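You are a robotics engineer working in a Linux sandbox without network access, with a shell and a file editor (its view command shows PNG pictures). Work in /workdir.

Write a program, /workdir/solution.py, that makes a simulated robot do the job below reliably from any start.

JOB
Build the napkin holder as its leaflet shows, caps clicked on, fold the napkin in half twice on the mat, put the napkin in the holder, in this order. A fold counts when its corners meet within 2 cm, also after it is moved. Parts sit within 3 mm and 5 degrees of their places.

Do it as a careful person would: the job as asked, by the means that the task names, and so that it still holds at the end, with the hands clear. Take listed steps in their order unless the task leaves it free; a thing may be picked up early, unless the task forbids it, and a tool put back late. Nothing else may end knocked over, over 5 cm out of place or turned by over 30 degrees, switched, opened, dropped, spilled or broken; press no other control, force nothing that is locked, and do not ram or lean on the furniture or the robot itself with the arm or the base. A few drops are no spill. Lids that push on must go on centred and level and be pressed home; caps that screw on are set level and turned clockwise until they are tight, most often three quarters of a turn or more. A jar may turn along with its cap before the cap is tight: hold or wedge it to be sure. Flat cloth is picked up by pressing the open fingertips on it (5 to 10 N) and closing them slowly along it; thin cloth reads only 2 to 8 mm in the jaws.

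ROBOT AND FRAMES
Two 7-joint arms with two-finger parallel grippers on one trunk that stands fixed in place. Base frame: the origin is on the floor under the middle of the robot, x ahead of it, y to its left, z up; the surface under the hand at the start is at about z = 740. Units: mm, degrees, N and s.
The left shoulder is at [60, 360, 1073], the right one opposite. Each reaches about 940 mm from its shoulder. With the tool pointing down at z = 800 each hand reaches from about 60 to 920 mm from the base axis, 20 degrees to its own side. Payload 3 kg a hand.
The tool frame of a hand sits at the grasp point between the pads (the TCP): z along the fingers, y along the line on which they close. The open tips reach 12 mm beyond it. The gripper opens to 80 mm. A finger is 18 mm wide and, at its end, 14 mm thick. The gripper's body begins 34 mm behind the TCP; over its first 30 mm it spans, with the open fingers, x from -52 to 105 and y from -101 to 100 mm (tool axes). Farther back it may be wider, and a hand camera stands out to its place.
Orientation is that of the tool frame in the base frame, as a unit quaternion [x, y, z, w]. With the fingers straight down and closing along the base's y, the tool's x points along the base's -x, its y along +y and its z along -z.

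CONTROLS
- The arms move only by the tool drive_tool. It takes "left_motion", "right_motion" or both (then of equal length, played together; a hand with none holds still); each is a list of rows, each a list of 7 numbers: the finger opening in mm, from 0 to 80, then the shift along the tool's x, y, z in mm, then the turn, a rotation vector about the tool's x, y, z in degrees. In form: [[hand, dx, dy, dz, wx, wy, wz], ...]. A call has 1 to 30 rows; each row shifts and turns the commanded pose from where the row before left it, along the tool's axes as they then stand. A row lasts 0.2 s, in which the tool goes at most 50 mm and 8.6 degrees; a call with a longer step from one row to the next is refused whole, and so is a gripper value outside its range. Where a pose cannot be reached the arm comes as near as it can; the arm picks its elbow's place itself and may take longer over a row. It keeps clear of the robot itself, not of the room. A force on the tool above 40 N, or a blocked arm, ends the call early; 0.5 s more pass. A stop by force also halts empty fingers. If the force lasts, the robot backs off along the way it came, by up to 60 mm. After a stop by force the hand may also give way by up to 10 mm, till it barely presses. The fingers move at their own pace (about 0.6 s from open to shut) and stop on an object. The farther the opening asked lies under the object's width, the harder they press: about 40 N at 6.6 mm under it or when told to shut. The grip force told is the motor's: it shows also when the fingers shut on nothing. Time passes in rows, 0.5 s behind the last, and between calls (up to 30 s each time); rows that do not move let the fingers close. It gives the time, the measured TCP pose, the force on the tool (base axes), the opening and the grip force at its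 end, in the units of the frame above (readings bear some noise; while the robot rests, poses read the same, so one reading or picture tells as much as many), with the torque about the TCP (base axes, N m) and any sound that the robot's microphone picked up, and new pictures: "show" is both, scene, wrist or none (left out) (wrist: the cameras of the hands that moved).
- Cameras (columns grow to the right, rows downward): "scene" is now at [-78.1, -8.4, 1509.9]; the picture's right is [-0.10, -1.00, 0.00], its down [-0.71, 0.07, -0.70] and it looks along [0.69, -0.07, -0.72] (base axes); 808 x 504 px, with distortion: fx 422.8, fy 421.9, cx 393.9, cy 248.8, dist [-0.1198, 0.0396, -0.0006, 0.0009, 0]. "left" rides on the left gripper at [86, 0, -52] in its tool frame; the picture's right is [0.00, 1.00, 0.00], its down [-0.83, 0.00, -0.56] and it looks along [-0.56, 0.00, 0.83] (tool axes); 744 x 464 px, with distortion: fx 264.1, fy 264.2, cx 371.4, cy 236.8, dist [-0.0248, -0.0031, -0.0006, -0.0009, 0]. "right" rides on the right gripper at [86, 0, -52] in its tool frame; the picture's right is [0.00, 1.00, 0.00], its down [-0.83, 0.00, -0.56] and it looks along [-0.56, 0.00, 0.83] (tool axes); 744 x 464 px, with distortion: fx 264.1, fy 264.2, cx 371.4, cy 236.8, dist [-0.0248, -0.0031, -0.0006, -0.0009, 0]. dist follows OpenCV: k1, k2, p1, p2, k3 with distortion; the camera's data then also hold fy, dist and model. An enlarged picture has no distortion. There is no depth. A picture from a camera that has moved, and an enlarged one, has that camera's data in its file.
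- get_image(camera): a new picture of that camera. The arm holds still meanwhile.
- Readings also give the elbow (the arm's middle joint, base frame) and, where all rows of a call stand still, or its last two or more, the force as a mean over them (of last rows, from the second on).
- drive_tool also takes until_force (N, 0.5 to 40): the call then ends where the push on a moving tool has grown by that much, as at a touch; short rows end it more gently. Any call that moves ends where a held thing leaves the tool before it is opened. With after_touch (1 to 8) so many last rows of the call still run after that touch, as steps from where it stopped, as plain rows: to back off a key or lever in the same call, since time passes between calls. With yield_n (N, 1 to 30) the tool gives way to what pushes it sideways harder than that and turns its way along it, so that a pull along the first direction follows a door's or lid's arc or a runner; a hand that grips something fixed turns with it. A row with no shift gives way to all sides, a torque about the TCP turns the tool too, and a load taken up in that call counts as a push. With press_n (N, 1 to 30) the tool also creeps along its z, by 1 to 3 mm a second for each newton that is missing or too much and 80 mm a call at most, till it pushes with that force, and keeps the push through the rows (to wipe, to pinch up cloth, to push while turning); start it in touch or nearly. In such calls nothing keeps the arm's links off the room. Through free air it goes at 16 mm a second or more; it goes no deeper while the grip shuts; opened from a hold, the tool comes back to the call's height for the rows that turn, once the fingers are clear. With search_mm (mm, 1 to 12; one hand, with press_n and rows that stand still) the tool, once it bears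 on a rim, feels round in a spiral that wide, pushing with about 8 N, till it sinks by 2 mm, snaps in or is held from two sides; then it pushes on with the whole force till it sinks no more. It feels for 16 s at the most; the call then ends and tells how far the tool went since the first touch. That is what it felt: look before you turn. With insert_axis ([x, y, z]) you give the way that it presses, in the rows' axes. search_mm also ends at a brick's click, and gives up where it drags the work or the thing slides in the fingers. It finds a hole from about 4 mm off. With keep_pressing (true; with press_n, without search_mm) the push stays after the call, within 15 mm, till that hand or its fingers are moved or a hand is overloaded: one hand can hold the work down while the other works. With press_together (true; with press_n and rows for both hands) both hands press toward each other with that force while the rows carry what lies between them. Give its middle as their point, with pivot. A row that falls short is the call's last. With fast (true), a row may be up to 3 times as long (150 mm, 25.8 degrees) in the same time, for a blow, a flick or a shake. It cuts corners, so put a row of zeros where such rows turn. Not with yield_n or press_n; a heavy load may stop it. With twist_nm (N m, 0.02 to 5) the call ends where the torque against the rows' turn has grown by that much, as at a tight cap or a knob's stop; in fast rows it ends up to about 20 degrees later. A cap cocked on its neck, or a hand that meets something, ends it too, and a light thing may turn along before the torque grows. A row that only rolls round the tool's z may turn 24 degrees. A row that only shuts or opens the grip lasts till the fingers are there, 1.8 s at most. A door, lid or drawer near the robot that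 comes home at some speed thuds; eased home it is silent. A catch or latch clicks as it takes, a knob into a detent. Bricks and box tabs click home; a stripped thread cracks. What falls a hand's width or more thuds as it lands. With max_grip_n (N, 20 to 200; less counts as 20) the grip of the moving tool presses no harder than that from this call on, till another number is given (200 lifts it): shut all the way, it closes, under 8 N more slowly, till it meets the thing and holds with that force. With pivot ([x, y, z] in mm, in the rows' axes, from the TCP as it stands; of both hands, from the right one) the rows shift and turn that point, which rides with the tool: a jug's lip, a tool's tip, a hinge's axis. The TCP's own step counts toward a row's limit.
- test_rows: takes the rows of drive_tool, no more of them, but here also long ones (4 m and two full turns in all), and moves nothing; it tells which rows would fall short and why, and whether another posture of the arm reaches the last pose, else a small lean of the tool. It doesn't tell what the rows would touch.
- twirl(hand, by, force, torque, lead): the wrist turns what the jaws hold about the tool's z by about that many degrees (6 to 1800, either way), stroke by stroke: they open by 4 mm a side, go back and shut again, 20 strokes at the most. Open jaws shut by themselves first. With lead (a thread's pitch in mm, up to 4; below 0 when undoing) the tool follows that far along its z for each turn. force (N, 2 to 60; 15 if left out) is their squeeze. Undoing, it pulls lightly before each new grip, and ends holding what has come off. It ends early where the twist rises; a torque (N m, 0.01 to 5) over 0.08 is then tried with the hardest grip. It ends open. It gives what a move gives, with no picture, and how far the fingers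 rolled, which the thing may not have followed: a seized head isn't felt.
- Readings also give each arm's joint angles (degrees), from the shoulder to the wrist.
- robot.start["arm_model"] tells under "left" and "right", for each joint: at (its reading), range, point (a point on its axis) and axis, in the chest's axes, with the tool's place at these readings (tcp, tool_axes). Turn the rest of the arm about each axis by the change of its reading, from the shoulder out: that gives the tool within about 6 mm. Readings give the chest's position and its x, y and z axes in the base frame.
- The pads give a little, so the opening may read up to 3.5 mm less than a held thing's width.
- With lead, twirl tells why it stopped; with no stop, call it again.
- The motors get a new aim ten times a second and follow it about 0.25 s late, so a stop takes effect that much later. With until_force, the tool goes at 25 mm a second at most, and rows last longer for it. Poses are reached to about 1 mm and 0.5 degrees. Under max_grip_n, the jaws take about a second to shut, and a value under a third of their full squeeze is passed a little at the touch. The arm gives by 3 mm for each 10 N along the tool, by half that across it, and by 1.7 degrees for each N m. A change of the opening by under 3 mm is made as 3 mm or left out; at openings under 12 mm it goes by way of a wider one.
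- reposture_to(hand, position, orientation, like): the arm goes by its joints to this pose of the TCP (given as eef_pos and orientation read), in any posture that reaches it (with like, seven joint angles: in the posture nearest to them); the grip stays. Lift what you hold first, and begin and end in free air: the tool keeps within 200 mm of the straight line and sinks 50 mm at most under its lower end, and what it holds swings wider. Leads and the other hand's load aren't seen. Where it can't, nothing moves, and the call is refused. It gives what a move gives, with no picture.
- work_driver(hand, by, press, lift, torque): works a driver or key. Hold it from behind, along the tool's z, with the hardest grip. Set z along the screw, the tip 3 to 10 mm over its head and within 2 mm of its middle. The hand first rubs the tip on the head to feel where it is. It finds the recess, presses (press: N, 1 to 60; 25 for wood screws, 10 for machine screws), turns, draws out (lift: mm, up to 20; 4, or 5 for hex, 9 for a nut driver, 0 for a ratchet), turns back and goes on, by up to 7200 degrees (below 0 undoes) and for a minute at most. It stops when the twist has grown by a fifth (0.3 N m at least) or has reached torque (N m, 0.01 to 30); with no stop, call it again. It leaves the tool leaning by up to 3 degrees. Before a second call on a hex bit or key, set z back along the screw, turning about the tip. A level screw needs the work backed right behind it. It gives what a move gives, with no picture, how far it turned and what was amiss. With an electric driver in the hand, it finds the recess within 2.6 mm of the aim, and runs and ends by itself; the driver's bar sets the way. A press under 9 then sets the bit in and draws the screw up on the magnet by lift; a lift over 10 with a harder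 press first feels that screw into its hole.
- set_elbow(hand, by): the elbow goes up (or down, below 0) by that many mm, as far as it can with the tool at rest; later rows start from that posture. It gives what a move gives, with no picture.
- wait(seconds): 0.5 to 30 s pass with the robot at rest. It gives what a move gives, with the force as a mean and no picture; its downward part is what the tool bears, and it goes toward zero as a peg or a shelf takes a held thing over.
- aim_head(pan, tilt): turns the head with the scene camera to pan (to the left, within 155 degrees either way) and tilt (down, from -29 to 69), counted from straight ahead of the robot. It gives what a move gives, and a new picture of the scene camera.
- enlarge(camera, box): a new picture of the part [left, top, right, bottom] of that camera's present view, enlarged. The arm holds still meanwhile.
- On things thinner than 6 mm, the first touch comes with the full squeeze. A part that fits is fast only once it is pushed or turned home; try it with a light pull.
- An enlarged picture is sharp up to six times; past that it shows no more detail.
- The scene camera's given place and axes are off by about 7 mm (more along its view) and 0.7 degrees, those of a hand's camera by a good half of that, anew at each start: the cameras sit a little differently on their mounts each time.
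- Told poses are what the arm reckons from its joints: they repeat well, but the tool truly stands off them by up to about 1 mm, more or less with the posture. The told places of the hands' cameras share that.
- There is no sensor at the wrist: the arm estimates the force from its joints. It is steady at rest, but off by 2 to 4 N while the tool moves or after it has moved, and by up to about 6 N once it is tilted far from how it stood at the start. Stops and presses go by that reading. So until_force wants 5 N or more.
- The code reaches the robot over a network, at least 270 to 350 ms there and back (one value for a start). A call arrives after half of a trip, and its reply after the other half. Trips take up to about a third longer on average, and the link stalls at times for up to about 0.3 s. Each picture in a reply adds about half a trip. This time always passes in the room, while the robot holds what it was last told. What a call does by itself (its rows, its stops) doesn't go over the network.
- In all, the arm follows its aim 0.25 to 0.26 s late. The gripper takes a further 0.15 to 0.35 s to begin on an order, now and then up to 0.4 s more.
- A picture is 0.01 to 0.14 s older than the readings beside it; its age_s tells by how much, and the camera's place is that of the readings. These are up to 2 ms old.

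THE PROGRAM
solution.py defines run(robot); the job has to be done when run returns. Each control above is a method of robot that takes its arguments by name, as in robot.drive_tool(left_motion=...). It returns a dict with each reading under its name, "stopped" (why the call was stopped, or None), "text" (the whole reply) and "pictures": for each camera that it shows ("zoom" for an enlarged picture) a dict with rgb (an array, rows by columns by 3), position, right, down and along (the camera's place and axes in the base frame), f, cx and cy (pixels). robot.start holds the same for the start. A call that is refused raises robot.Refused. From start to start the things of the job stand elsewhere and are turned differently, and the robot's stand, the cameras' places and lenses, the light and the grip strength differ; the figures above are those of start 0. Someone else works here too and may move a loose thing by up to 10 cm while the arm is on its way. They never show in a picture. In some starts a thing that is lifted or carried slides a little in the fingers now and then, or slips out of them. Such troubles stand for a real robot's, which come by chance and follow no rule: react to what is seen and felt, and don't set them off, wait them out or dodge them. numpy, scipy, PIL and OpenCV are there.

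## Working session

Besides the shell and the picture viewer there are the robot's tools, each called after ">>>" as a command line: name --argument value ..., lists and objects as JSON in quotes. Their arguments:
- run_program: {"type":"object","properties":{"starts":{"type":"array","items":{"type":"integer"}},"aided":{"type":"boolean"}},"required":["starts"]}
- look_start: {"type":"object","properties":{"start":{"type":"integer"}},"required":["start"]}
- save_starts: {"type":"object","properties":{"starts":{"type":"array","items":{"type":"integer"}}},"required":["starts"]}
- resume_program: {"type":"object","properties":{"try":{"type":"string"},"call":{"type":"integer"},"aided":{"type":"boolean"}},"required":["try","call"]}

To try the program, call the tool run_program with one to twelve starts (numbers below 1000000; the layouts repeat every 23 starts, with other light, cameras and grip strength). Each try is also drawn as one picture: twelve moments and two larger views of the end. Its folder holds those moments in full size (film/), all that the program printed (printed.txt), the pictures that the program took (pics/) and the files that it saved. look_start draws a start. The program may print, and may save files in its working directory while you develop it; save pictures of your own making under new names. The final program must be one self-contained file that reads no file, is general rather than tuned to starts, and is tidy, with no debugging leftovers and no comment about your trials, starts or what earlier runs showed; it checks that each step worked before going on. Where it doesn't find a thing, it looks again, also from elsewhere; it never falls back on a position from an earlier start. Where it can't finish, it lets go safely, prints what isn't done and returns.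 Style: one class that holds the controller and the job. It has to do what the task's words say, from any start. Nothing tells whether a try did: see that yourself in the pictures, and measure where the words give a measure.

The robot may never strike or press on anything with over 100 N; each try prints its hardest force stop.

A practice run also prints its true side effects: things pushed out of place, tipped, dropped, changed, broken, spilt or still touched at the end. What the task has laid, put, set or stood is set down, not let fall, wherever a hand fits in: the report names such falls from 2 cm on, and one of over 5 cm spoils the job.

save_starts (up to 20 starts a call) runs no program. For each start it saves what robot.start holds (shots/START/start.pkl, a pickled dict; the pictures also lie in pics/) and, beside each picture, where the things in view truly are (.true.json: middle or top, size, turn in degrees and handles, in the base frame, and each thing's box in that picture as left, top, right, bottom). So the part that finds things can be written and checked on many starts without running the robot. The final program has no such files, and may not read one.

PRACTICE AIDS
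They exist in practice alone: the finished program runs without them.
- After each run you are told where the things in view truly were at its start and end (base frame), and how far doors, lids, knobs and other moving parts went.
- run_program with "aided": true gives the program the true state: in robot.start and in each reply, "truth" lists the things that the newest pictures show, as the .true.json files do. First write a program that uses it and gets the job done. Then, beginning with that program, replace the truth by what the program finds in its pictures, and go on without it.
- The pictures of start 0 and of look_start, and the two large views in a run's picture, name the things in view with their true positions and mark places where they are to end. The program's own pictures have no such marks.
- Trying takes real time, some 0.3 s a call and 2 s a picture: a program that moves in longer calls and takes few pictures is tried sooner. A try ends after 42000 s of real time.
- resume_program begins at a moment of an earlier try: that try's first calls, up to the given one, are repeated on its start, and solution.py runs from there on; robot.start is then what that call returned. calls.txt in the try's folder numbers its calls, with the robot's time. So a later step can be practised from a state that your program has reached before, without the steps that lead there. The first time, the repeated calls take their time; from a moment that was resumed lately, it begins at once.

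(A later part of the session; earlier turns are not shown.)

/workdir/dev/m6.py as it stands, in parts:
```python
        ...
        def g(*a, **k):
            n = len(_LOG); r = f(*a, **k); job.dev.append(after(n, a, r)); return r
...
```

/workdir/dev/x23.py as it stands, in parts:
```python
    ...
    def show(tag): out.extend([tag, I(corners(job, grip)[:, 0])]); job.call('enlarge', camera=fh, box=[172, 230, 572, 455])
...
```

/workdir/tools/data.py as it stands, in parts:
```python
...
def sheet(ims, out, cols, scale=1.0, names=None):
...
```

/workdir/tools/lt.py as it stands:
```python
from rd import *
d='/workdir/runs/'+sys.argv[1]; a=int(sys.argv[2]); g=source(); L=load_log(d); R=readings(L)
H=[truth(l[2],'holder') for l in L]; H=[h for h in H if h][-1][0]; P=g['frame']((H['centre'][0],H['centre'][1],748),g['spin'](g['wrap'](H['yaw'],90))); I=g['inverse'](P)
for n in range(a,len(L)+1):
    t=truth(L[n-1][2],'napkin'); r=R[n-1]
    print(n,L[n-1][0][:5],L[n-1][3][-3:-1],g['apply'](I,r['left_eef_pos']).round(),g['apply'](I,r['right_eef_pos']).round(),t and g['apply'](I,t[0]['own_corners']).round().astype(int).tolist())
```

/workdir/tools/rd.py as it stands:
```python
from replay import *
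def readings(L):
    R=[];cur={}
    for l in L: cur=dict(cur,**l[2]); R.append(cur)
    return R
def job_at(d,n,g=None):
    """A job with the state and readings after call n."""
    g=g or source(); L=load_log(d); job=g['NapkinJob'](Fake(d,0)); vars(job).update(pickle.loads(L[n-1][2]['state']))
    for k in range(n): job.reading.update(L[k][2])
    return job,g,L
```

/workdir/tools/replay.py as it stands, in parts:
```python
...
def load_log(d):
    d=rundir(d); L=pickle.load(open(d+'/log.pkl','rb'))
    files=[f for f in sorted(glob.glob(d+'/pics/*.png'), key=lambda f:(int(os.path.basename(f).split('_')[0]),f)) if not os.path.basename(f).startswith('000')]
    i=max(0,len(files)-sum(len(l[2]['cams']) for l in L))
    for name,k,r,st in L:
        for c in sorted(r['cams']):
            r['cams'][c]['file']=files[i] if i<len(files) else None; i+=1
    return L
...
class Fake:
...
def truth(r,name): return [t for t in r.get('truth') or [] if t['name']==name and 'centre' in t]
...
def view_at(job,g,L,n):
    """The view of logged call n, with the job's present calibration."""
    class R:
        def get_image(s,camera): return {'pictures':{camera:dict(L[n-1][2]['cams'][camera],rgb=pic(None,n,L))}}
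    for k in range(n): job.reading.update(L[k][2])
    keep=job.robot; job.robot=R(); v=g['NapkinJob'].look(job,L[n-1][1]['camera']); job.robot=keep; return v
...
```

```bash
cd /workdir/tools && cat > eo.py <<'EOF'
from rd import *
# edge_offset views: run n [run n ...]
ims=[]; a=sys.argv[1:]
for d,n in zip(a[::2],map(int,a[1::2])):
    d='/workdir/runs/'+d; job,g,L=job_at(d,n); v=view_at(job,g,L,n)
    m=g['has_colour'](v['tint'],'white','check','blue'); img=v['rgb'].copy(); img2=img.copy(); img2[m]=img2[m]*0.5+np.array([127,0,0])
    print(d,n,job.cast, np.median(v['rgb'].reshape(-1,3),0))
    ims+=[img,img2]
sheet(ims,'/workdir/v/a.png',2,0.9)
EOF
python eo.py 190_start116 221 190_start118 216 190_start120 298
```

```text
/workdir/runs/190_start116 221 {'left': array([0.1 , 0.03]), 'right': array([ 0.14, -0.  ]), 'scene': array([0.12, 0.03])} [132. 110.  85.]
/workdir/runs/190_start118 216 {'left': array([0.13, 0.01]), 'right': array([0.14, 0.01]), 'scene': array([0.09, 0.05])} [141. 122.  91.]
/workdir/runs/190_start120 298 {'left': array([0.07, 0.01]), 'right': array([0.08, 0.02]), 'scene': array([0.09, 0.02])} [109.  96.  76.]
```

View /workdir/v/a.png

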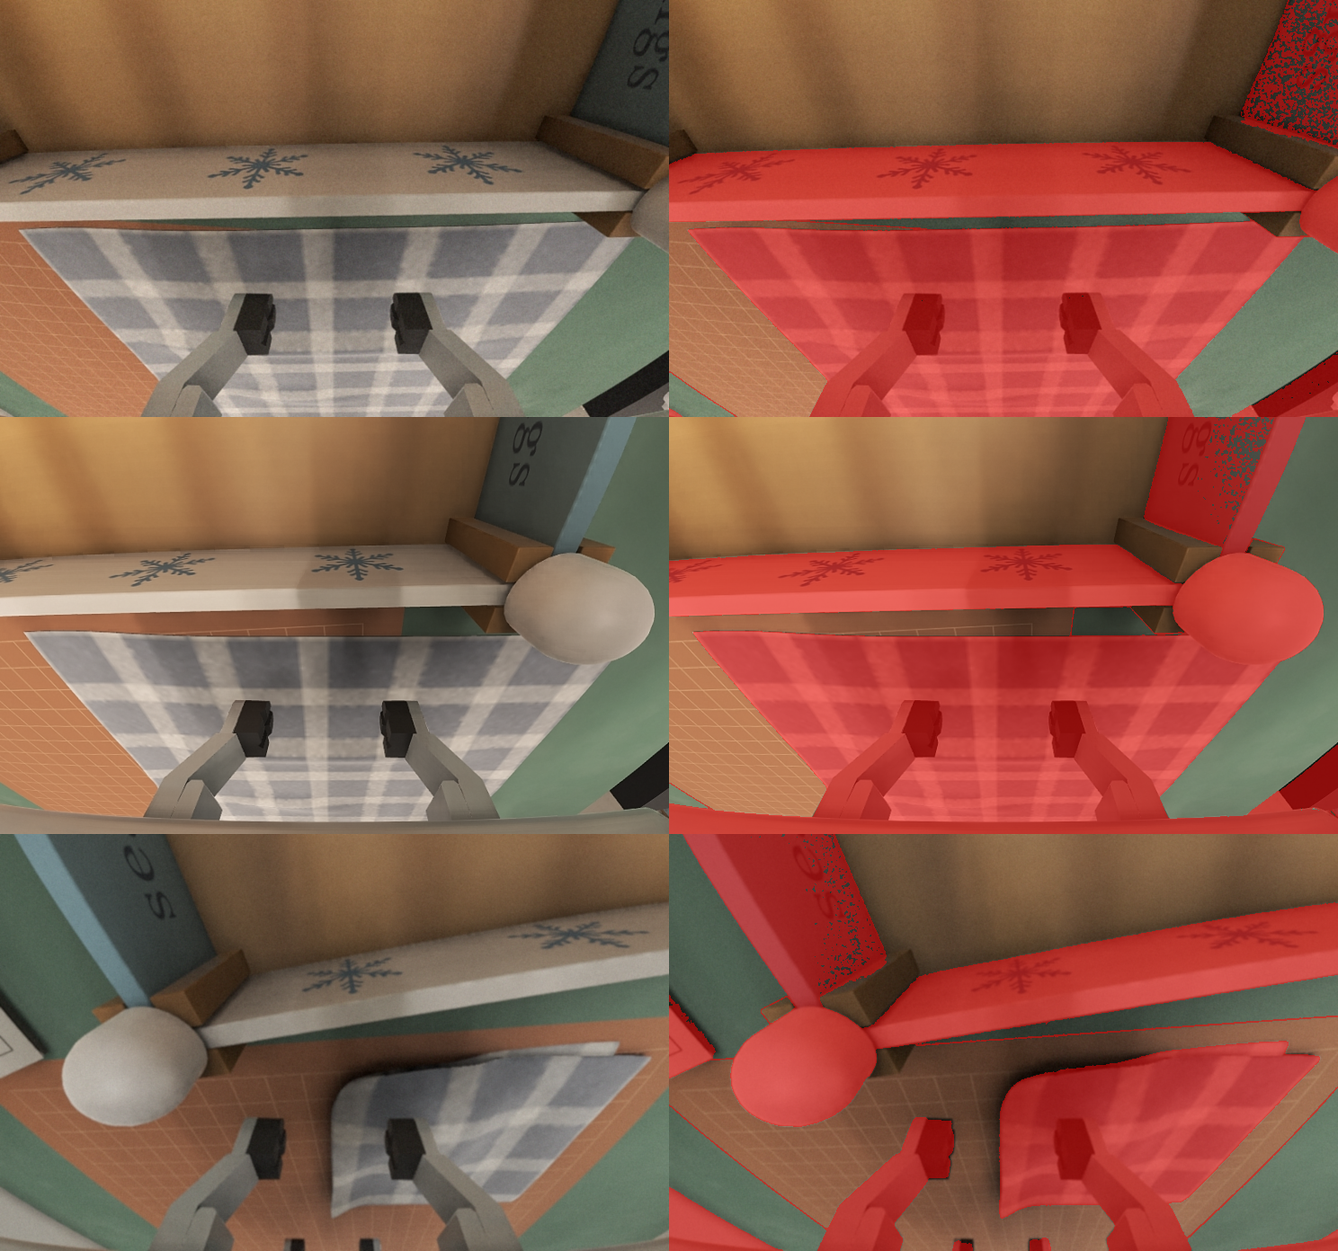

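```bash
cd /workdir && for f in runs/1[6-8]*/summary.txt; do echo "$(basename $(dirname $f)): $(sed 's/.*take@/take@/' $f | cut -c1-150)"; done | tail -50; cat dev/h1.py; cat dev/m3.py | head -30; tail -30 dev/results.txt | cut -c1-200
```

```text
171_start92: take@104 w2.2/2.6 H[164,164,168,160] LAID[1,y0] e18 top28 x[147,129,141,140] |
171_start93: drag 20 20 17 16 pinch@42 w2.2/2.2 H[165,158,160,164] LAID[-1,y-50] e337 top12 x[150,152,149,146] | see(0.99 174x329x167x337) drag !there is no room o
171_start94: take@90 w2.4/3.5 H[160,162,166,158] LAID[1,y-3] e21 top27 x[151,129,147,144] |
171_start95: drag !a move was stopped: stopped in row 1 (le#42 18 18 18 17 pinch@54 w1.9/1.9 H[165,151,151,164] LAID[1,y-20] e339 top14 x[147,151,152,149] | see(0.
171_start96: take@105 w3.1/4.2 H[165,169,170,165] LAID[1,y-6] e11 top25 x[149,138,146,146] |
171_start97: take@92 w11.9/2.3 H[155,174,201,201] LAID[1,y5] e118 top40 x[137,140,177,184] |
171_start98: take@104 w3.7/4.1 H[165,168,170,165] LAID[1,y10] e12 top25 x[150,137,146,144] |
171_start99: take@105 w1.2/3.5 H[201,194,199,199] LAID[1,y3] e86 top39 x[173,173,184,184] |
185_start64: take@365 4.3,13/3.9,12 H[169,165,172,168] LAID[1,y3] z19 e67 top43 x[86,146,151,123] |
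185_start68: BUILT@202 drag pinch@231 2.2,28/2.5,4 LAID[1,y-29] z20 e338 top14 x[149,150,152,151] | see(0.98 168x336x160x329) drag -5 -7 arch33 pinch@272 3.2,6/4.3
185_start69: !the cap doesn't click on#170 !the cap doesn't go over its peg#294 !the cap isn't where it was#308
185_start70: take@283 4.0,12/4.1,12 H[167,167,166,157] LAID[1,y4] z19 e6 top22 x[153,150,147,148] |
PATHS = dict(
 old=HOLDER_PATH,
 arc=((215,190),(175,172),(145,160),(110,143),(80,120),(55,90),(38,55),(28,22),(20,16),(3,16),(0,19)),
 wide=((215,190),(175,176),(140,166),(100,150),(70,126),(45,95),(30,58),(22,22),(16,16),(3,16),(0,19)),
 mid=((215,190),(170,170),(135,150),(100,122),(70,88),(48,52),(34,20),(24,16),(3,16),(0,19)),
)
def main(job):
    v, name = variant(); restore(job, v['run'], v['call'])
    job.grip = dict.fromkeys(HANDS, 2.0); job.call('get_image', camera='left')
    l, r = (job.pose(h)[:3, 3] for h in HANDS)
    grip, half = frame(at((l + r) / 2, TABLE), spin(bearing(l - r) - 90)), norm((l - r)[:2]) / 2
    globals()['HOLDER_PATH'] = PATHS[v['p']]
    release, way, path = job.plan_stow(half)
    I = inverse(frame(at(job.holder[:3, 3], TABLE + FLOOR), release[:3, :3])); out = []
    def now():
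        t = things(job, 'napkin')[0]; C = apply(I, t['own_corners'])
        return 'x%s z%s' % (np.round(C[:, 0] * way).astype(int).tolist(), np.round(C[:, 2]).astype(int).tolist())
    mp = job.move_pair
    def mp2(*a, **k): mp(*a, **k); out.append(now())
    job.move_pair = mp2
    job.lay_cloth(grip, half, release, way, path); job.rise(HANDS, 870)
    t = things(job, 'napkin')[0]; C = np.array(t['own_corners'])
    result(name, 'e%d top%d' % (max(norm(a - b) for a in C for b in C), t['top_z'] - TABLE), '|'.join(out[1:3] + [now()]).replace(', ', ','))
def my_start():
    import os, re
    try: return int(re.search(r'start(\d+)', os.getcwd()).group(1))
    except Exception: return -1
def watch2(job):
    job.dev = []
    def corners_now():
        job.call('get_image', camera='left'); t = things(job, 'napkin')
        return (np.array(t[0]['own_corners'], float), t[0]['top_z'] - TABLE) if t else (None, 0)
    def spread_now(release=None, way=1):
        C, top = corners_now()
        if C is None: return 'unseen'
        D = sorted(norm(a - b) for a, b in itertools.combinations(C, 2)); X = way * apply(inverse(release), C)[:, 0]
        return 'e%d top%d x%s' % (D[1] if job.folds < 1 else D[-1], top, np.round(X).astype(int).tolist())
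    def wrap_(name, after):
        f = getattr(job, name)
        def g(*a, **k):
            n = len(_LOG); r = f(*a, **k); job.dev.append(after(n, a, r)); return r
        setattr(job, name, g)
    W = lambda: '/'.join('%.1f,%d' % (job.width(h), job.reading[h + '_finger_force']) for h in HANDS)
    wrap_('drag', lambda n, a, r: 'drag'); wrap_('pinch_up', lambda n, a, r: 'pinch@%d %s' % (n, W())); wrap_('take_crease', lambda n, a, r: 'take@%d %s' % (n, W()))
    last = []
    wrap_('lay_cloth', lambda n, a, r: last.append(a) or '')
    for nm in ('fold', 'stow'): wrap_(nm, lambda n, a, r: 'LAID[%d,y%d] %s |' % (last[-1][3], yaw_of(last[-1][2]), 'z%d ' % last[-1][4][-1][1] + spread_now(last[-1][2], last[-1][3])))
    edge = edge_offset
    def edge2(*a): r = edge(*a); job.dev.append('%s' % (None if r is None else round(r)) if r is None or abs(r) > 5 else ''); return r
    globals()['edge_offset'] = edge2
    def hung(n, a, r):
        if a[0][-1][2] < 170: return ''
        if len(a[0]) == 2 or not job.folds: return ''
run='185_start64',call=377,p='arc' e10 top23 x[160,150,152,153] z[23,28,21,27]|x[90,79,84,83] z[3,1,2,2]|x[65,55,60,59] z[3,1,2,2]
run='185_start64',call=377,p='wide' e11 top41 x[159,147,149,151] z[23,27,20,26]|x[77,66,73,70] z[2,1,2,2]|x[60,49,56,54] z[3,1,2,3]
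run='185_start64',call=377,p='mid' e12 top25 x[163,144,149,152] z[20,24,19,24]|x[107,103,107,105] z[18,1,4,7]|x[90,78,83,83] z[3,1,1,3]
```

```bash
cd /workdir/tools && python lt.py 190_start120 318 | cut -c1-200; python - <<'EOF'
from rd import *
L=load_log('/workdir/runs/190_start120'); print(truth(L[-1][2],'napkin'))
show('/workdir/runs/190_start120',[len(L)],1,1.3)
EOF
```

```text
318 get_i ['measure_holder', 'views'] [-78. 817. 270.] [-19.   1. 183.] [[-47, 343, -7], [-53, 350, -5], [-54, 351, -7], [-51, 338, -7]]
319 drive ['travel', 'move'] [-78. 817. 270.] [-222. -577.  271.] [[-47, 343, -7], [-53, 350, -5], [-54, 351, -7], [-51, 338, -7]]
320 repos ['make_room_for', 'park'] [-78. 817. 270.] [-221. -577.  271.] [[-47, 343, -7], [-53, 350, -5], [-54, 351, -7], [-51, 338, -7]]
321 drive ['travel', 'move'] [-85. 259. 320.] [-222. -577.  271.] [[-47, 343, -7], [-53, 350, -5], [-54, 351, -7], [-51, 338, -7]]
322 get_i ['see_napkin', 'views'] [-85. 259. 320.] [-222. -577.  271.] [[-47, 343, -7], [-53, 350, -5], [-54, 351, -7], [-51, 338, -7]]
323 drive ['travel', 'move'] [121. 385. 151.] [ 62.  90. 154.] [[-47, 343, -7], [-53, 350, -5], [-54, 351, -7], [-51, 338, -7]]
324 repos ['take_crease', 'hover_over_napkin'] [121. 385. 151.] [ 62.  89. 154.] [[-47, 343, -7], [-53, 350, -5], [-54, 351, -7], [-51, 338, -7]]
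325 drive ['hover_over_napkin', 'move'] [106. 307. 102.] [ 77. 169. 102.] [[-47, 343, -7], [-53, 350, -5], [-54, 351, -7], [-51, 338, -7]]
326 get_i ['take_crease', 'hover_over_napkin'] [106. 307. 102.] [ 77. 169. 102.] [[-47, 343, -7], [-53, 350, -5], [-54, 351, -7], [-51, 338, -7]]
327 get_i ['take_crease', 'hover_over_napkin'] [106. 307. 102.] [ 77. 169. 102.] [[-47, 343, -7], [-53, 350, -5], [-54, 351, -7], [-51, 338, -7]]
328 drive ['move_pair', 'move'] [105. 305.  38.] [ 78. 168.  38.] [[-47, 343, -7], [-53, 350, -5], [-54, 351, -7], [-51, 338, -7]]
329 get_i ['take_crease', 'fit_to_edges'] [105. 305.  38.] [ 78. 168.  38.] [[-47, 343, -7], [-53, 350, -5], [-54, 351, -7], [-51, 338, -7]]
330 get_i ['take_crease', 'fit_to_edges'] [105. 305.  38.] [ 78. 168.  38.] [[-47, 343, -7], [-53, 350, -5], [-54, 351, -7], [-51, 338, -7]]
331 drive ['move_pair', 'move'] [ 98. 306.  15.] [ 68. 183.  14.] [[-47, 343, -7], [-54, 352, -5], [-54, 351, -7], [-51, 339, -7]]
332 drive ['move_pair', 'move'] [ 98. 306.  10.] [ 69. 182.  11.] [[-47, 343, -7], [-54, 351, -5], [-54, 351, -7], [-51, 338, -7]]
333 drive ['g', 'take_crease'] [ 98. 306.  10.] [ 70. 182.  11.] [[-46, 337, -7], [-49, 334, -5], [-52, 337, -6], [-48, 333, -7]]
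334 drive ['move_pair', 'move'] [ 97. 305. 247.] [ 68. 182. 246.] [[83, 310, 80], [78, 285, 84], [81, 305, 80], [83, 307, 83]]
335 drive ['move_pair', 'move'] [156.  68. 190.] [156. -58. 189.] [[147, 68, 23], [143, 43, 27], [142, 63, 23], [144, 67, 28]]
336 get_i ['g', 'hung'] [156.  68. 190.] [156. -58. 189.] [[151, 67, 22], [144, 43, 27], [143, 63, 23], [145, 66, 28]]
337 drive ['g', 'lay_cloth'] [156.  68. 190.] [156. -58. 189.] [[149, 67, 23], [143, 43, 27], [142, 63, 23], [145, 67, 28]]
338 drive ['move_pair', 'move'] [-26.  68.  23.] [-26. -58.  22.] [[98, 83, 1], [82, 43, 0], [95, 65, 1], [93, 79, 1]]
339 drive ['move_pair', 'move'] [-58.  68.  20.] [-58. -59.  20.] [[65, 86, 1], [52, 44, 0], [64, 68, 1], [60, 81, 1]]
340 drive ['lay_cloth', 'set_grip'] [-59.  67.  23.] [-58. -58.  21.] [[66, 88, 1], [52, 45, 0], [65, 69, 1], [60, 82, 1]]
341 drive ['rise', 'move'] [-60.  67. 116.] [-58. -60. 118.] [[66, 88, 1], [52, 45, 0], [65, 69, 1], [60, 82, 1]]
342 drive ['rise', 'move'] [-58.  68. 122.] [-58. -58. 121.] [[66, 88, 1], [52, 45, 0], [65, 69, 1], [60, 82, 1]]
343 get_i ['g', 'spread_now'] [-58.  68. 122.] [-58. -58. 121.] [[66, 88, 1], [52, 45, 0], [65, 69, 1], [60, 82, 1]]
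344 drive ['rise', 'move'] [-57.  68. 152.] [-59. -57. 152.] [[66, 88, 1], [52, 45, 0], [65, 69, 1], [60, 82, 1]]
345 drive ['travel', 'move'] [-77. 817. 270.] [-224. -576.  275.] [[66, 88, 1], [52, 45, 0], [65, 69, 1], [60, 82, 1]]
346 repos ['main', 'park'] [-77. 818. 270.] [-222. -575.  274.] [[66, 88, 1], [52, 45, 0], [65, 69, 1], [60, 82, 1]]
347 drive ['travel', 'move'] [-77. 818. 270.] [-40.   6. 251.] [[66, 88, 1], [52, 45, 0], [65, 69, 1], [60, 82, 1]]
348 get_i ['_run_code', 'main'] [-77. 818. 270.] [-40.   6. 251.] [[66, 88, 1], [52, 45, 0], [65, 69, 1], [60, 82, 1]]
[{'name': 'napkin', 'centre': [630.0, -110.0, 755.0], 'corners': [[560.0, -41.0, 764.0], [593.0, -197.0, 749.0], [725.0, -177.0, 751.0], [698.0, -10.0, 749.0]], 'top_z': 783.0, 'own_corners': [[698.0, -10.0, 749.0], [689.0, -54.0, 748.0], [699.0, -29.0, 749.0], [693.0, -16.0, 749.0]], 'lies_open': 0.24}]
```

View /workdir/v/a.png

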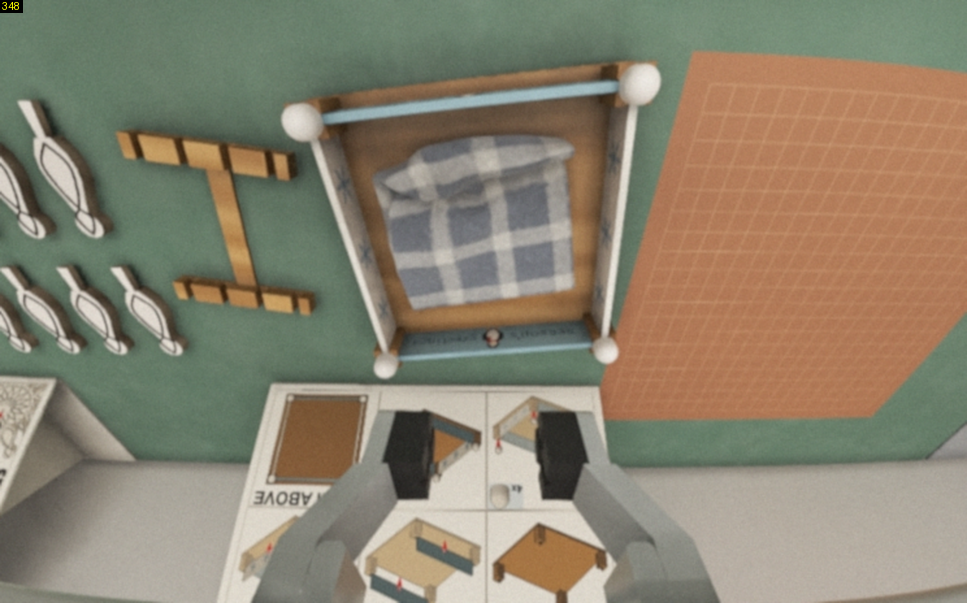

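```bash
cd /workdir/tools && python - <<'EOF'
from rd import *
for d,a,b in (('190_start115',304,372),('190_start104',286,306)):
    d='/workdir/runs/'+d; L=load_log(d); R=readings(L)
    for n in range(a,b):
        r=R[n-1]; t=truth(L[n-1][2],'napkin')
        if L[n-1][0]=='drive_tool' and r['left_eef_pos'][2]<(780 if '115' in d else 1100): print(n,L[n-1][3][-2:],r['left_eef_pos'],r['right_eef_pos'],'w',r['left_width'],r['right_width'],'f',r['left_finger_force'],r['right_finger_force'],'Fz',r['left_contact_force'][2],r['right_contact_force'][2],t and t[0]['top_z'], L[n-1][2].get('stopped'))
L=load_log('/workdir/runs/190_start115')
ns=[n for n in range(300,345) if L[n-1][3][-1:]==['look'] and 'fit_to_edges' in L[n-1][3]]; print(ns)
show('/workdir/runs/190_start115',ns,2,0.9)
EOF
```

```text
307 ['move', 'drive'] [685.1, 151.0, 762.9] [691.6, 18.7, 763.2] w 42.0 42.0 f 0.0 0.1 Fz -0.4 1.8 752.0 None
308 ['move', 'drive'] [683.8, 150.5, 757.9] [690.9, 17.2, 757.3] w 42.0 42.0 f 0.0 0.1 Fz -0.9 3.1 751.0 None
309 ['take_crease', 'clamp'] [684.7, 149.8, 761.6] [690.5, 17.4, 758.0] w 5.5 2.1 f 16.0 0.2 Fz 5.9 3.0 755.0 None
310 ['move', 'drive'] [684.2, 150.3, 761.5] [691.0, 17.0, 761.0] w 5.2 2.1 f 16.2 0.1 Fz 6.3 2.0 756.0 None
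311 ['set_grip', 'hold_still'] [683.6, 149.7, 764.6] [691.2, 17.1, 761.0] w 41.6 42.0 f 0.1 0.0 Fz -1.2 1.9 754.0 None
312 ['move', 'drive'] [683.9, 153.1, 756.3] [691.1, 18.1, 762.7] w 41.6 42.0 f 0.0 0.0 Fz -0.2 1.8 754.0 None
313 ['move', 'drive'] [684.6, 151.1, 762.1] [691.2, 17.8, 762.5] w 41.6 42.0 f 0.0 0.1 Fz -1.4 1.6 754.0 None
314 ['move', 'drive'] [684.2, 149.9, 756.7] [690.6, 17.3, 756.8] w 41.6 42.0 f 0.1 0.0 Fz 0.1 2.1 754.0 None
315 ['take_crease', 'clamp'] [684.5, 149.6, 757.7] [690.9, 17.8, 757.0] w 4.4 1.3 f 11.8 0.0 Fz 1.0 1.7 758.0 stopped in row 8 (right hand): the held thing left the tool; the commanded pose is now the measured one
316 ['move', 'drive'] [684.3, 150.5, 760.1] [691.0, 17.7, 760.8] w 4.4 1.3 f 12.0 0.0 Fz 0.2 0.4 760.0 None
317 ['set_grip', 'hold_still'] [684.2, 150.5, 760.1] [691.0, 17.8, 761.0] w 42.4 41.4 f 0.0 0.1 Fz 0.2 0.4 755.0 None
333 ['move', 'drive'] [685.5, 149.3, 762.6] [687.1, 11.3, 763.3] w 42.4 41.4 f 0.0 0.1 Fz 0.6 3.0 755.0 None
334 ['move', 'drive'] [685.9, 151.1, 758.1] [685.9, 11.7, 757.9] w 42.4 41.4 f 0.1 0.0 Fz 0.4 3.3 755.0 None
335 ['take_crease', 'clamp'] [686.0, 151.3, 758.8] [686.4, 12.5, 758.3] w 4.2 1.5 f 12.0 0.1 Fz 0.8 2.2 759.0 None
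336 ['move', 'drive'] [686.0, 150.1, 760.8] [686.1, 11.3, 760.6] w 4.2 1.5 f 11.7 0.1 Fz 0.4 0.2 761.0 None
337 ['set_grip', 'hold_still'] [686.0, 150.2, 760.8] [686.2, 11.3, 760.8] w 42.2 41.6 f 0.1 0.1 Fz 0.2 0.2 755.0 None
338 ['move', 'drive'] [685.8, 150.2, 762.7] [686.2, 12.0, 762.7] w 42.2 41.6 f 0.0 0.0 Fz 0.0 0.2 755.0 None
339 ['move', 'drive'] [686.5, 150.8, 756.6] [686.1, 12.0, 756.6] w 42.2 41.6 f 0.1 0.1 Fz 0.2 2.5 755.0 None
340 ['take_crease', 'clamp'] [686.6, 150.8, 756.8] [686.2, 11.9, 756.7] w 4.4 1.3 f 11.7 0.0 Fz 0.5 2.5 759.0 None
341 ['move', 'drive'] [685.7, 150.8, 760.7] [686.7, 11.7, 760.2] w 4.4 1.3 f 12.2 0.0 Fz -0.8 1.3 762.0 None
342 ['set_grip', 'hold_still'] [685.7, 150.9, 760.7] [686.8, 11.8, 761.3] w 41.6 41.6 f 0.0 0.0 Fz -0.6 1.0 755.0 None
358 ['move', 'drive'] [688.6, 150.4, 762.4] [681.7, 11.4, 763.5] w 41.6 41.6 f 0.0 0.0 Fz 0.0 2.0 755.0 None
359 ['move', 'drive'] [688.7, 151.0, 758.5] [680.8, 12.8, 758.6] w 41.6 41.6 f 0.0 0.0 Fz 0.5 2.0 755.0 None
360 ['take_crease', 'clamp'] [688.6, 150.9, 758.6] [680.5, 12.7, 758.4] w 4.4 1.1 f 12.0 0.1 Fz 1.3 1.7 760.0 None
361 ['move', 'drive'] [689.2, 150.9, 760.9] [680.5, 11.7, 759.9] w 4.4 1.1 f 11.8 0.1 Fz 0.3 0.4 762.0 None
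362 ['set_grip', 'hold_still'] [689.1, 150.9, 760.8] [680.5, 11.9, 760.0] w 42.4 41.6 f 0.0 0.1 Fz 0.3 0.4 755.0 None
363 ['move', 'drive'] [689.3, 150.1, 762.9] [681.8, 11.7, 763.3] w 42.4 41.6 f 0.0 0.1 Fz 0.8 -0.3 755.0 None
364 ['move', 'drive'] [687.9, 150.3, 756.3] [680.4, 12.9, 757.3] w 42.4 41.6 f 0.1 0.1 Fz 0.8 1.3 756.0 None
365 ['take_crease', 'clamp'] [688.2, 150.7, 757.0] [680.3, 13.2, 757.0] w 4.6 1.9 f 11.1 0.1 Fz 0.1 1.3 759.0 None
366 ['move', 'drive'] [688.6, 150.6, 760.4] [680.6, 12.1, 760.4] w 4.4 1.9 f 11.0 0.0 Fz 0.1 0.3 763.0 None
367 ['set_grip', 'hold_still'] [688.7, 150.5, 760.3] [680.6, 12.2, 760.5] w 41.6 41.8 f 0.2 0.1 Fz -0.2 0.2 754.0 None
288 ['move', 'drive'] [687.8, 87.7, 785.7] [688.6, -53.6, 786.0] w 42.0 42.3 f 0.0 0.2 Fz 3.2 0.7 753.0 None
291 ['move', 'drive'] [680.5, 86.3, 763.3] [680.0, -53.8, 763.4] w 42.0 42.3 f 0.1 0.0 Fz 3.1 0.7 753.0 None
292 ['move', 'drive'] [679.7, 86.1, 758.1] [679.9, -52.3, 758.2] w 42.0 42.3 f 0.0 0.1 Fz 2.3 0.8 753.0 None
293 ['take_crease', 'clamp'] [679.9, 86.2, 758.3] [680.3, -52.5, 758.7] w 4.5 3.9 f 12.3 12.1 Fz 4.2 2.1 759.0 None
294 ['move', 'drive'] [681.0, 86.0, 994.6] [678.9, -53.9, 993.7] w 4.5 3.9 f 11.8 11.8 Fz -0.5 1.2 994.0 None
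295 ['move', 'drive'] [484.7, -172.6, 995.4] [472.7, -316.5, 993.3] w 4.5 3.9 f 11.7 12.7 Fz 0.9 0.9 995.0 None
296 ['move', 'drive'] [471.1, -191.1, 962.8] [456.9, -335.5, 952.5] w 4.5 3.9 f 11.9 12.1 Fz 0.1 1.5 962.0 None
297 ['move', 'drive'] [469.2, -193.3, 957.1] [454.5, -338.8, 945.2] w 4.5 3.9 f 11.3 12.3 Fz -0.9 1.7 956.0 None
298 ['free_hands', 'drive'] [469.4, -191.3, 765.9] [455.3, -339.6, 764.4] w 4.2 3.9 f 10.9 12.0 Fz 2.8 3.8 765.0 None
299 ['set_grip', 'hold_still'] [468.5, -193.4, 766.9] [454.7, -337.9, 765.7] w 36.3 35.7 f 0.1 0.0 Fz 0.1 -0.1 766.0 None
300 ['move', 'drive'] [471.4, -188.0, 895.9] [454.7, -342.8, 896.6] w 36.3 35.7 f 0.1 0.0 Fz 1.0 0.9 768.0 None
301 ['move', 'drive'] [468.9, -192.5, 900.9] [454.6, -337.3, 900.3] w 36.3 35.7 f 0.0 0.0 Fz 1.9 0.5 768.0 None
302 ['move', 'drive'] [478.4, 700.4, 1019.0] [454.6, -337.5, 900.0] w 36.3 35.7 f 0.2 0.0 Fz 0.3 0.0 768.0 None
303 ['move', 'drive'] [478.4, 699.6, 1019.1] [591.0, -285.8, 930.1] w 36.3 35.7 f 0.0 0.1 Fz 0.4 0.2 768.0 None
305 ['move', 'drive'] [478.5, 699.7, 1019.2] [480.2, -700.9, 1018.5] w 36.3 35.7 f 0.0 0.1 Fz 1.0 0.8 768.0 None
[305, 306, 331, 332]
```

View /workdir/v/a.png

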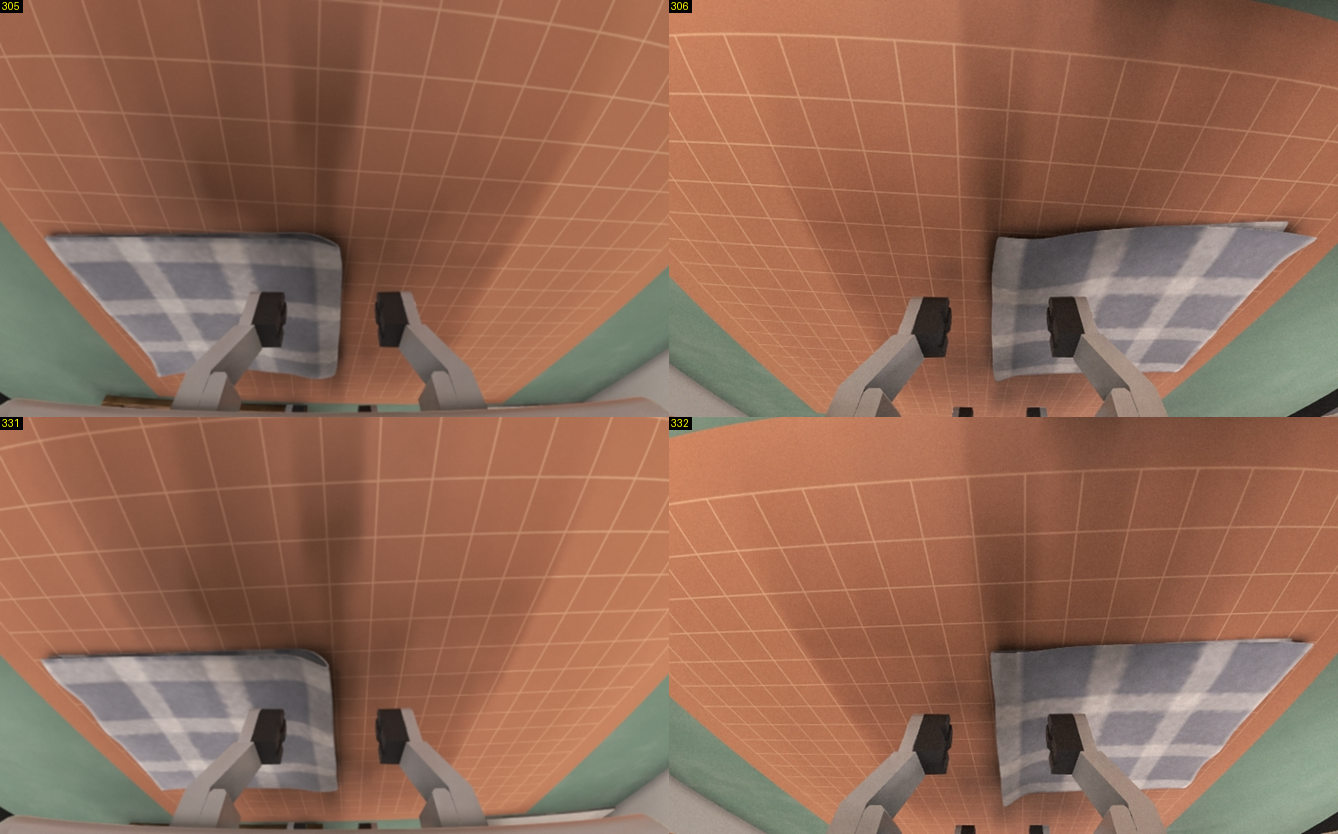

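```bash
cd /workdir && cat dev/q.py; cat dev/z1.py dev/z2.py | cut -c1-220; wc -l dev/results.txt; ls -t dev/*.py | head -12; grep -l "one\|single" dev/*.py
```

```text
def variant():
    import fcntl
    with open('/workdir/dev/queue.txt', 'r+') as f:
        fcntl.flock(f, fcntl.LOCK_EX); L = f.read().split('\n'); f.seek(0); f.truncate(); f.write('\n'.join(L[1:]))
    note('VARIANT', L[0]); return eval('dict(%s)' % L[0]), L[0]
def result(*a):
    with open('/workdir/dev/results.txt', 'a') as f: print(*a, file=f)
ST = {92: 104, 94: 90, 96: 105, 97: 92, 98: 104, 99: 105}
I = lambda a: str(np.round(a).astype(int).tolist()).replace(' ', '')
def corners(job, g=np.eye(4)):
    job.call('get_image', camera='left'); t = things(job, 'napkin')
    if not t: job.call('get_image', camera='right'); t = things(job, 'napkin')
    if not t: job.call('get_image', camera='scene'); t = things(job, 'napkin')
    t = t[0]; job.top = t['top_z'] - TABLE; return apply(inverse(g), np.array(t['own_corners'], float))
def spread(Z): return max(norm(a - b) for a in Z for b in Z)
G = frame((520, 170, TABLE))
def poses_of(job, g, half, z, a=0, p=0):
    P = hand_pair(g, half, z, a, p); return {h: P[h] for h in job.dev}
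def pair(job, g, half, path, step=12, **k):
    return job.drive({h: [poses_of(job, g, half, z, a, *p)[h] for a, z, *p in path] for h in job.dev}, step=step, **k)
def WF(job): return '/'.join('%.1f,%d' % (job.width(h), job.reading[h + '_finger_force']) for h in job.order if h in job.dev)
def rep(job, out, G=G):
    Z = corners(job, G); out += ['e%d' % spread(Z), 't%d' % job.top]; return Z
def lay(job, out, grip, half, zr=20):
    pair(job, grip, half, [(0, 110), (0, 205)], 15); job.hold_still(job.dev, 5); H = job.pose(job.dev[0])[2, 3] - corners(job)[:, 2]; out.append('H' + I(H))
    job.call('get_image', camera='scene')
    pair(job, G, half, [(255, 205), MAT_PATH[0]], 18); job.hold_still(job.dev, 3); pair(job, G, half, list(MAT_PATH[1:-1]) + [(0, zr)])
    job.set_grip(job.dev, 46); rep(job, out); pair(job, G, half, [(0, 19), (-40, 19)], 5); job.rise(job.dev, 870); Z = rep(job, out); out += [I(Z[:, 0]), I(Z[:, 1] - Z[:, 1].mean())]
    job.open_side = G[:3, :3] @ grip[:3, :3].T @ job.open_side; job.crease = -G[:3, 0]; job.napkin = cloth_outline(G, 1, 70)
def take(job, out, op=50, c=12, gap=0.8, p=18, fi=2, one=None, mid=12, clamp=2, zr=20, fwd=0, press=0, up=0, p2=0):
    job.see_napkin()
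    sheet, length, width = max((s for s in job.sheets() if s[0][0, 0] > 0), key=lambda s: abs(s[0][:3, 0] @ job.crease))
    way = -np.sign(sheet[:3, 0] @ job.crease); at_crease = sheet @ frame((-way * (length - c), 0, 0))
    job.order = sorted(HANDS, key=lambda h: -SIDE[h] * sheet[:3, 1] @ job.open_side)
    if one is None:
        job.dev = list(HANDS); grip, half = job.grip_on(at_crease, width, fi); job.hover_over_napkin(hand_pair(grip, half, 0), op)
        grip, half = job.fit_to_edges(grip, half, fi, [way * 32])
    else:
        job.dev = ['left']; half = 0; grip = at_crease @ frame((0, SIDE[job.order[0]] * one, 0)); job.hover_over_napkin(poses_of(job, grip, 0, 0), op)
    shot = lambda: job.call('enlarge', camera=job.order[0] if one is None else 'left', box=[282, 265, 462, 395])
    low = lambda w: 12 * np.cos(np.radians(p)) + (w / 2 + 14) * np.sin(np.radians(p)) + gap
    z0, z1 = low(op), low(mid)
    pair(job, grip, half, [(0, z0 + 20, -way * p), (0, z0 + 5, -way * p)], 12); pair(job, grip, half, [(0, z0 + 3 * bool(press), -way * p)], 3)
    if press:
        job.hold_still(job.dev, 4, press_n=press, keep_pressing=True)
        rows = [[float(w)] + [0] * 6 for w in np.pad(np.linspace(op, mid, 1 + round((op - mid) / 4.2)), (2, 1), 'edge')]
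        r = job.call('drive_tool', **{h + '_motion': rows for h in job.dev}, press_n=press, keep_pressing=True); job.grip.update(dict.fromkeys(job.dev, float(mid)))
    else: r = pair(job, grip, half, [(way * fwd + 0.01, z1 + 0.02, -way * p)], max(np.hypot(z1 - z0, fwd), 0.022) / 8.2, opening=mid) if p else job.call('drive_tool', **{h + '_motion': [[float(w)] + [0] * 6 for w in np.l
    job.grip.update(dict.fromkeys(job.dev, float(mid)))
    if r['stopped']: out.append('stop')
    shot()
    if up: pair(job, grip, half, [(0, up, -way * p2)], 3)
    job.set_grip(job.dev, clamp); out.append(WF(job)); shot(); grip = grip @ frame((way * fwd, 0, 0))
    if all(job.reading[h + '_finger_force'] > 3 and 1.5 < job.width(h) < 7 for h in job.dev) and way > 0: lay(job, out, grip, half, zr)
    else:
        pair(job, grip, half, [(0, 21)], 5); job.set_grip(job.dev, 46); pair(job, grip, half, [(0, 21), (-40 * way, 21)], 5); job.rise(job.dev, 870); out.append('FAIL'); rep(job, out)
def main(job):
    v, name = variant(); restore(job, '171_start%d' % v['s'], ST[v['s']]); lines = [str(v['s'])]
    try:
        for t in v['t']:
            out = [str(t).replace("'", '').replace(': ', '=').replace(' ', '')]; lines.append(out); take(job, out, **t); lines[-1] = ' '.join(out)
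    finally: result('\n  '.join(map(str, lines)))
ST = {92: 75, 94: 62, 96: 76, 97: 64, 98: 76, 99: 76}
I = lambda a: str(np.round(a).astype(int).tolist()).replace(' ', '')
def corners(job, g=np.eye(4)):
    for cam in ('left', 'right', 'scene'):
        job.call('get_image', camera=cam); t = things(job, 'napkin')
        if t: break
    t = t[0]; job.top = t['top_z'] - TABLE; return apply(inverse(g), np.array(t['own_corners'], float))
def spread(Z): return max(norm(a - b) for a in Z for b in Z)
G = frame((520, 170, TABLE))
def pair(job, g, half, path, step=12, **k):
    return job.drive({h: [hand_pair(g, half, z, a, *p)[h] for a, z, *p in path] for h in HANDS}, step=step, **k)
def WF(job): return '/'.join('%.1f,%d' % (job.width(h), job.reading[h + '_finger_force']) for h in job.order)
def rep(job, out, full=True):
    Z = corners(job, G); out += ['e%d' % spread(Z), 't%d' % job.top] + [I(Z[:, 0]), I(Z[:, 1] - Z[:, 1].mean())] * full
def jaws(job, *ws):
    job.call('drive_tool', **{h + '_motion': [[float(w)] + [0] * 6 for w in ws] for h in HANDS}); job.grip = dict.fromkeys(HANDS, float(ws[-1]))
def main(job):
    v, name = variant(); restore(job, '171_start%d' % v['s'], ST[v['s']]); lines = [name.replace('dict', '')]
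    try:
        l, r = (job.pose(h)[:3, 3] for h in HANDS); grip = frame(at((l + r) / 2, TABLE), spin(bearing(l - r) - 90)); half = norm((l - r)[:2]) / 2
        job.order = sorted(HANDS, key=lambda h: -SIDE[h] * grip[:3, 1] @ job.open_side); shot = lambda: job.call('enlarge', camera=job.order[1], box=[262, 225, 482, 379])
        globals()['INSET'] = v.get('ci', 17); d = (17 - INSET) / 2; grip = grip @ frame((0, SIDE[job.order[1]] * d, 0)); half += d
        mp = job.move_pair; out = []; rise = job.rise; clamp = job.clamp
        def move_pair(st, half, **k):
            mp(st, half, **k); job.dev = half
            if st[-1][2] == 178: out.append('H' + I(job.pose('left')[2, 3] - corners(job)[:, 2]))
            if st[-1][2] == 23: shot()
        def rise2(hands, z=HOVER):
            if t.get('sw'): mp([(G, 0, t['sw']), (G, -35, t['sw'])], job.dev, step=5)
            rise(hands, z)
        job.move_pair = move_pair; job.rise = rise2
        grip, half = job.pinch_up(*job.fit_to_edges(grip, half, AT_EDGE))
        for k, t in enumerate(v['t']):
            out = []; lines.append(out)
            if k:
                globals()['CREASE_DEPTH'] = t.get('c', 11); NapkinJob.clamp.__defaults__ = (t.get('z', 18),); globals()['INSET'] = t.get('ci', INSET)
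                job.see_napkin(); grip, half = job.take_crease()
            shot(); out.append(WF(job)); low = t.get('low', 16)
            job.lay_cloth(grip, half, G, 1, [(a, max(z, low)) for a, z in FOLD_PATHS[1 if k else v.get('path', 0)]]); rep(job, out); lines[-1] = ' '.join(out)
            if int(out[-4][1:]) > 40: break
    finally: result('\n  '.join(map(str, lines)))
3 dev/results.txt
dev/m6.py
dev/h1.py
dev/m5.py
dev/m3.py
dev/z2.py
dev/z1.py
dev/y3.py
dev/y2.py
dev/y1.py
dev/x28.py
dev/x30.py
dev/xm.py
dev/cloth.py
dev/e10.py
dev/e11.py
dev/e12.py
dev/e13.py
dev/e2.py
dev/e4.py
dev/e5.py
dev/e6.py
dev/e8.py
dev/e9.py
dev/lib.py
dev/m3.py
dev/m4.py
dev/m5.py
dev/m6.py
dev/nap.py
dev/x15.py
dev/x16.py
dev/x17.py
dev/x18.py
dev/x19.py
dev/x20.py
dev/x21.py
dev/x22.py
dev/x23.py
dev/x27.py
dev/x28.py
dev/x30.py
dev/x4.py
dev/x5.py
dev/x6.py
dev/xl.py
dev/xm.py
dev/y3.py
dev/z1.py
```

```bash
cd /workdir && for d in runs/18[0-9]_* runs/190_*; do s=$(grep -h "track locate_held" $d/spy.txt 2>/dev/null | sed 's/.*sup \([0-9.]*\).*/\1/' | tr '\n' ' ' | cut -c1-110); [ -n "$s" ] && echo "$(basename $d) $s"; done; cat tools/events.py | head -30; cat tools/hv2.py
```

```text
185_start64 1.00 1.00 1.00 0.95 0.99 1.00 0.99 1.00 0.99 1.00 1.00 0.99 0.97 0.97 1.00 1.00 
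185_start68 0.97 0.99 0.81 0.87 0.98 1.00 1.00 0.98 
185_start69 1.00 1.00 0.98 0.98 1.00 0.98 1.00 0.97 0.99 0.97 0.99 0.99 
185_start70 0.86 0.93 0.93 0.95 1.00 0.99 1.00 1.00 
190_start1006 0.93 0.95 0.87 0.99 0.69 0.90 0.94 
190_start1008 0.77 0.75 0.83 0.81 
190_start1009 0.86 0.86 
190_start104 0.96 1.00 1.00 0.94 0.92 0.99 0.90 0.96 
190_start115 0.87 0.86 0.90 0.90 0.88 1.00 0.96 0.85 
190_start116 0.88 0.96 0.99 0.92 0.87 0.92 0.87 0.94 
190_start117 0.69 0.68 0.70 0.81 0.82 0.73 0.74 0.74 0.73 0.76 0.73 0.76 0.74 0.64 0.79 0.74 0.76 0.79 0.63 
190_start118 0.99 0.93 0.86 0.99 1.00 0.99 0.99 0.97 
190_start120 0.98 0.94 0.97 0.96 0.97 0.99 0.92 0.96 
"""Jumps of things that no hand held, and slides in the fingers, from the truth in the logs."""
from replay import *
from scipy.spatial.transform import Rotation
for s in sys.argv[1:]:
    L=load_log(s); last={}; known={}; inhand={}
    for n,(name,k,r,st) in enumerate(L,1):
        last.update(r); where=[x for x in st if x not in('drive','move','hold_still','look')][-2:]
        T=r.get('truth') or []
        for t in T:
            if t['name'] in ('holder','panel rest','napkin','napkin holder leaflet') and 'centre' in t:
                c=np.array(t['centre']); o=known.get(t['name'])
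                if o is not None and np.linalg.norm(c-o[0])>12 and (t['name']!='napkin' or 'build' in ''.join(st) or 'fit_' in ''.join(st)): print(s,n,*where,'JUMP',t['name'],(c-o[0])[:2],o[1],t.get('yaw'))
                known[t['name']]=(c,t.get('yaw'))
        for h in ('left','right'):
            if h+'_motion' not in k: continue
            p=np.array(last[h+'_eef_pos']); R=Rotation.from_quat(last[h+'_orientation']).as_matrix()
            P=[t for t in T if 'centre' in t and ('cap' in t['name'] or t['name'].endswith(' panel'))]
            t=min(P,key=lambda t:np.linalg.norm(t['centre']-p),default=None)
            if 'left the tool' in str(r.get('stopped')):
                print(s,n,*where,'DROP at',p,'%.1fs after grip'%(r['time']-inhand.get(h,(0,0,0))[2]),t and (t['name'],t['centre'],t['yaw'],t['tilt'],t['foot_top_z']),r.get('heard'))
            if k[h+'_motion'][-1][0]>0 or last[h+'_width']<3: inhand.pop(h,None); continue
            if t is None or np.linalg.norm(t['centre']-p)>60: continue
            d=R.T@(t['centre']-p); rel=t['tilt']
            if h in inhand and np.linalg.norm(d-inhand[h][0])>2.2: print(s,n,*where,'SLIDE',t['name'],(d-inhand[h][0]).round(1),'tilt',inhand[h][1],rel,'lean %.0f'%np.degrees(np.arccos(-R[2,2].clip(-1,1))),'z',p[2])
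            inhand[h]=(d,rel,inhand.get(h,(0,0,r['time']))[2])
from rd import *
d='/workdir/runs/'+sys.argv[1]; ims=[]
for n in map(int,sys.argv[2:]):
    job,g,L=job_at(d,n); v=view_at(job,g,L,n); h=L[n-1][1]['camera']; v=dict(v,covered=v['body'])
    o=g['panel_outline'](whole=True); P,s=g['track'](v,o,v['tool']@job.held[h],(1.2,0.8,1,0.4),tilt=0.4); print(s)
    ims.append(draw(g,v,o,P,scale=2)[:,500:1000])
sheet(ims,'/workdir/v/a.png',3,0.8,sys.argv[2:])
```

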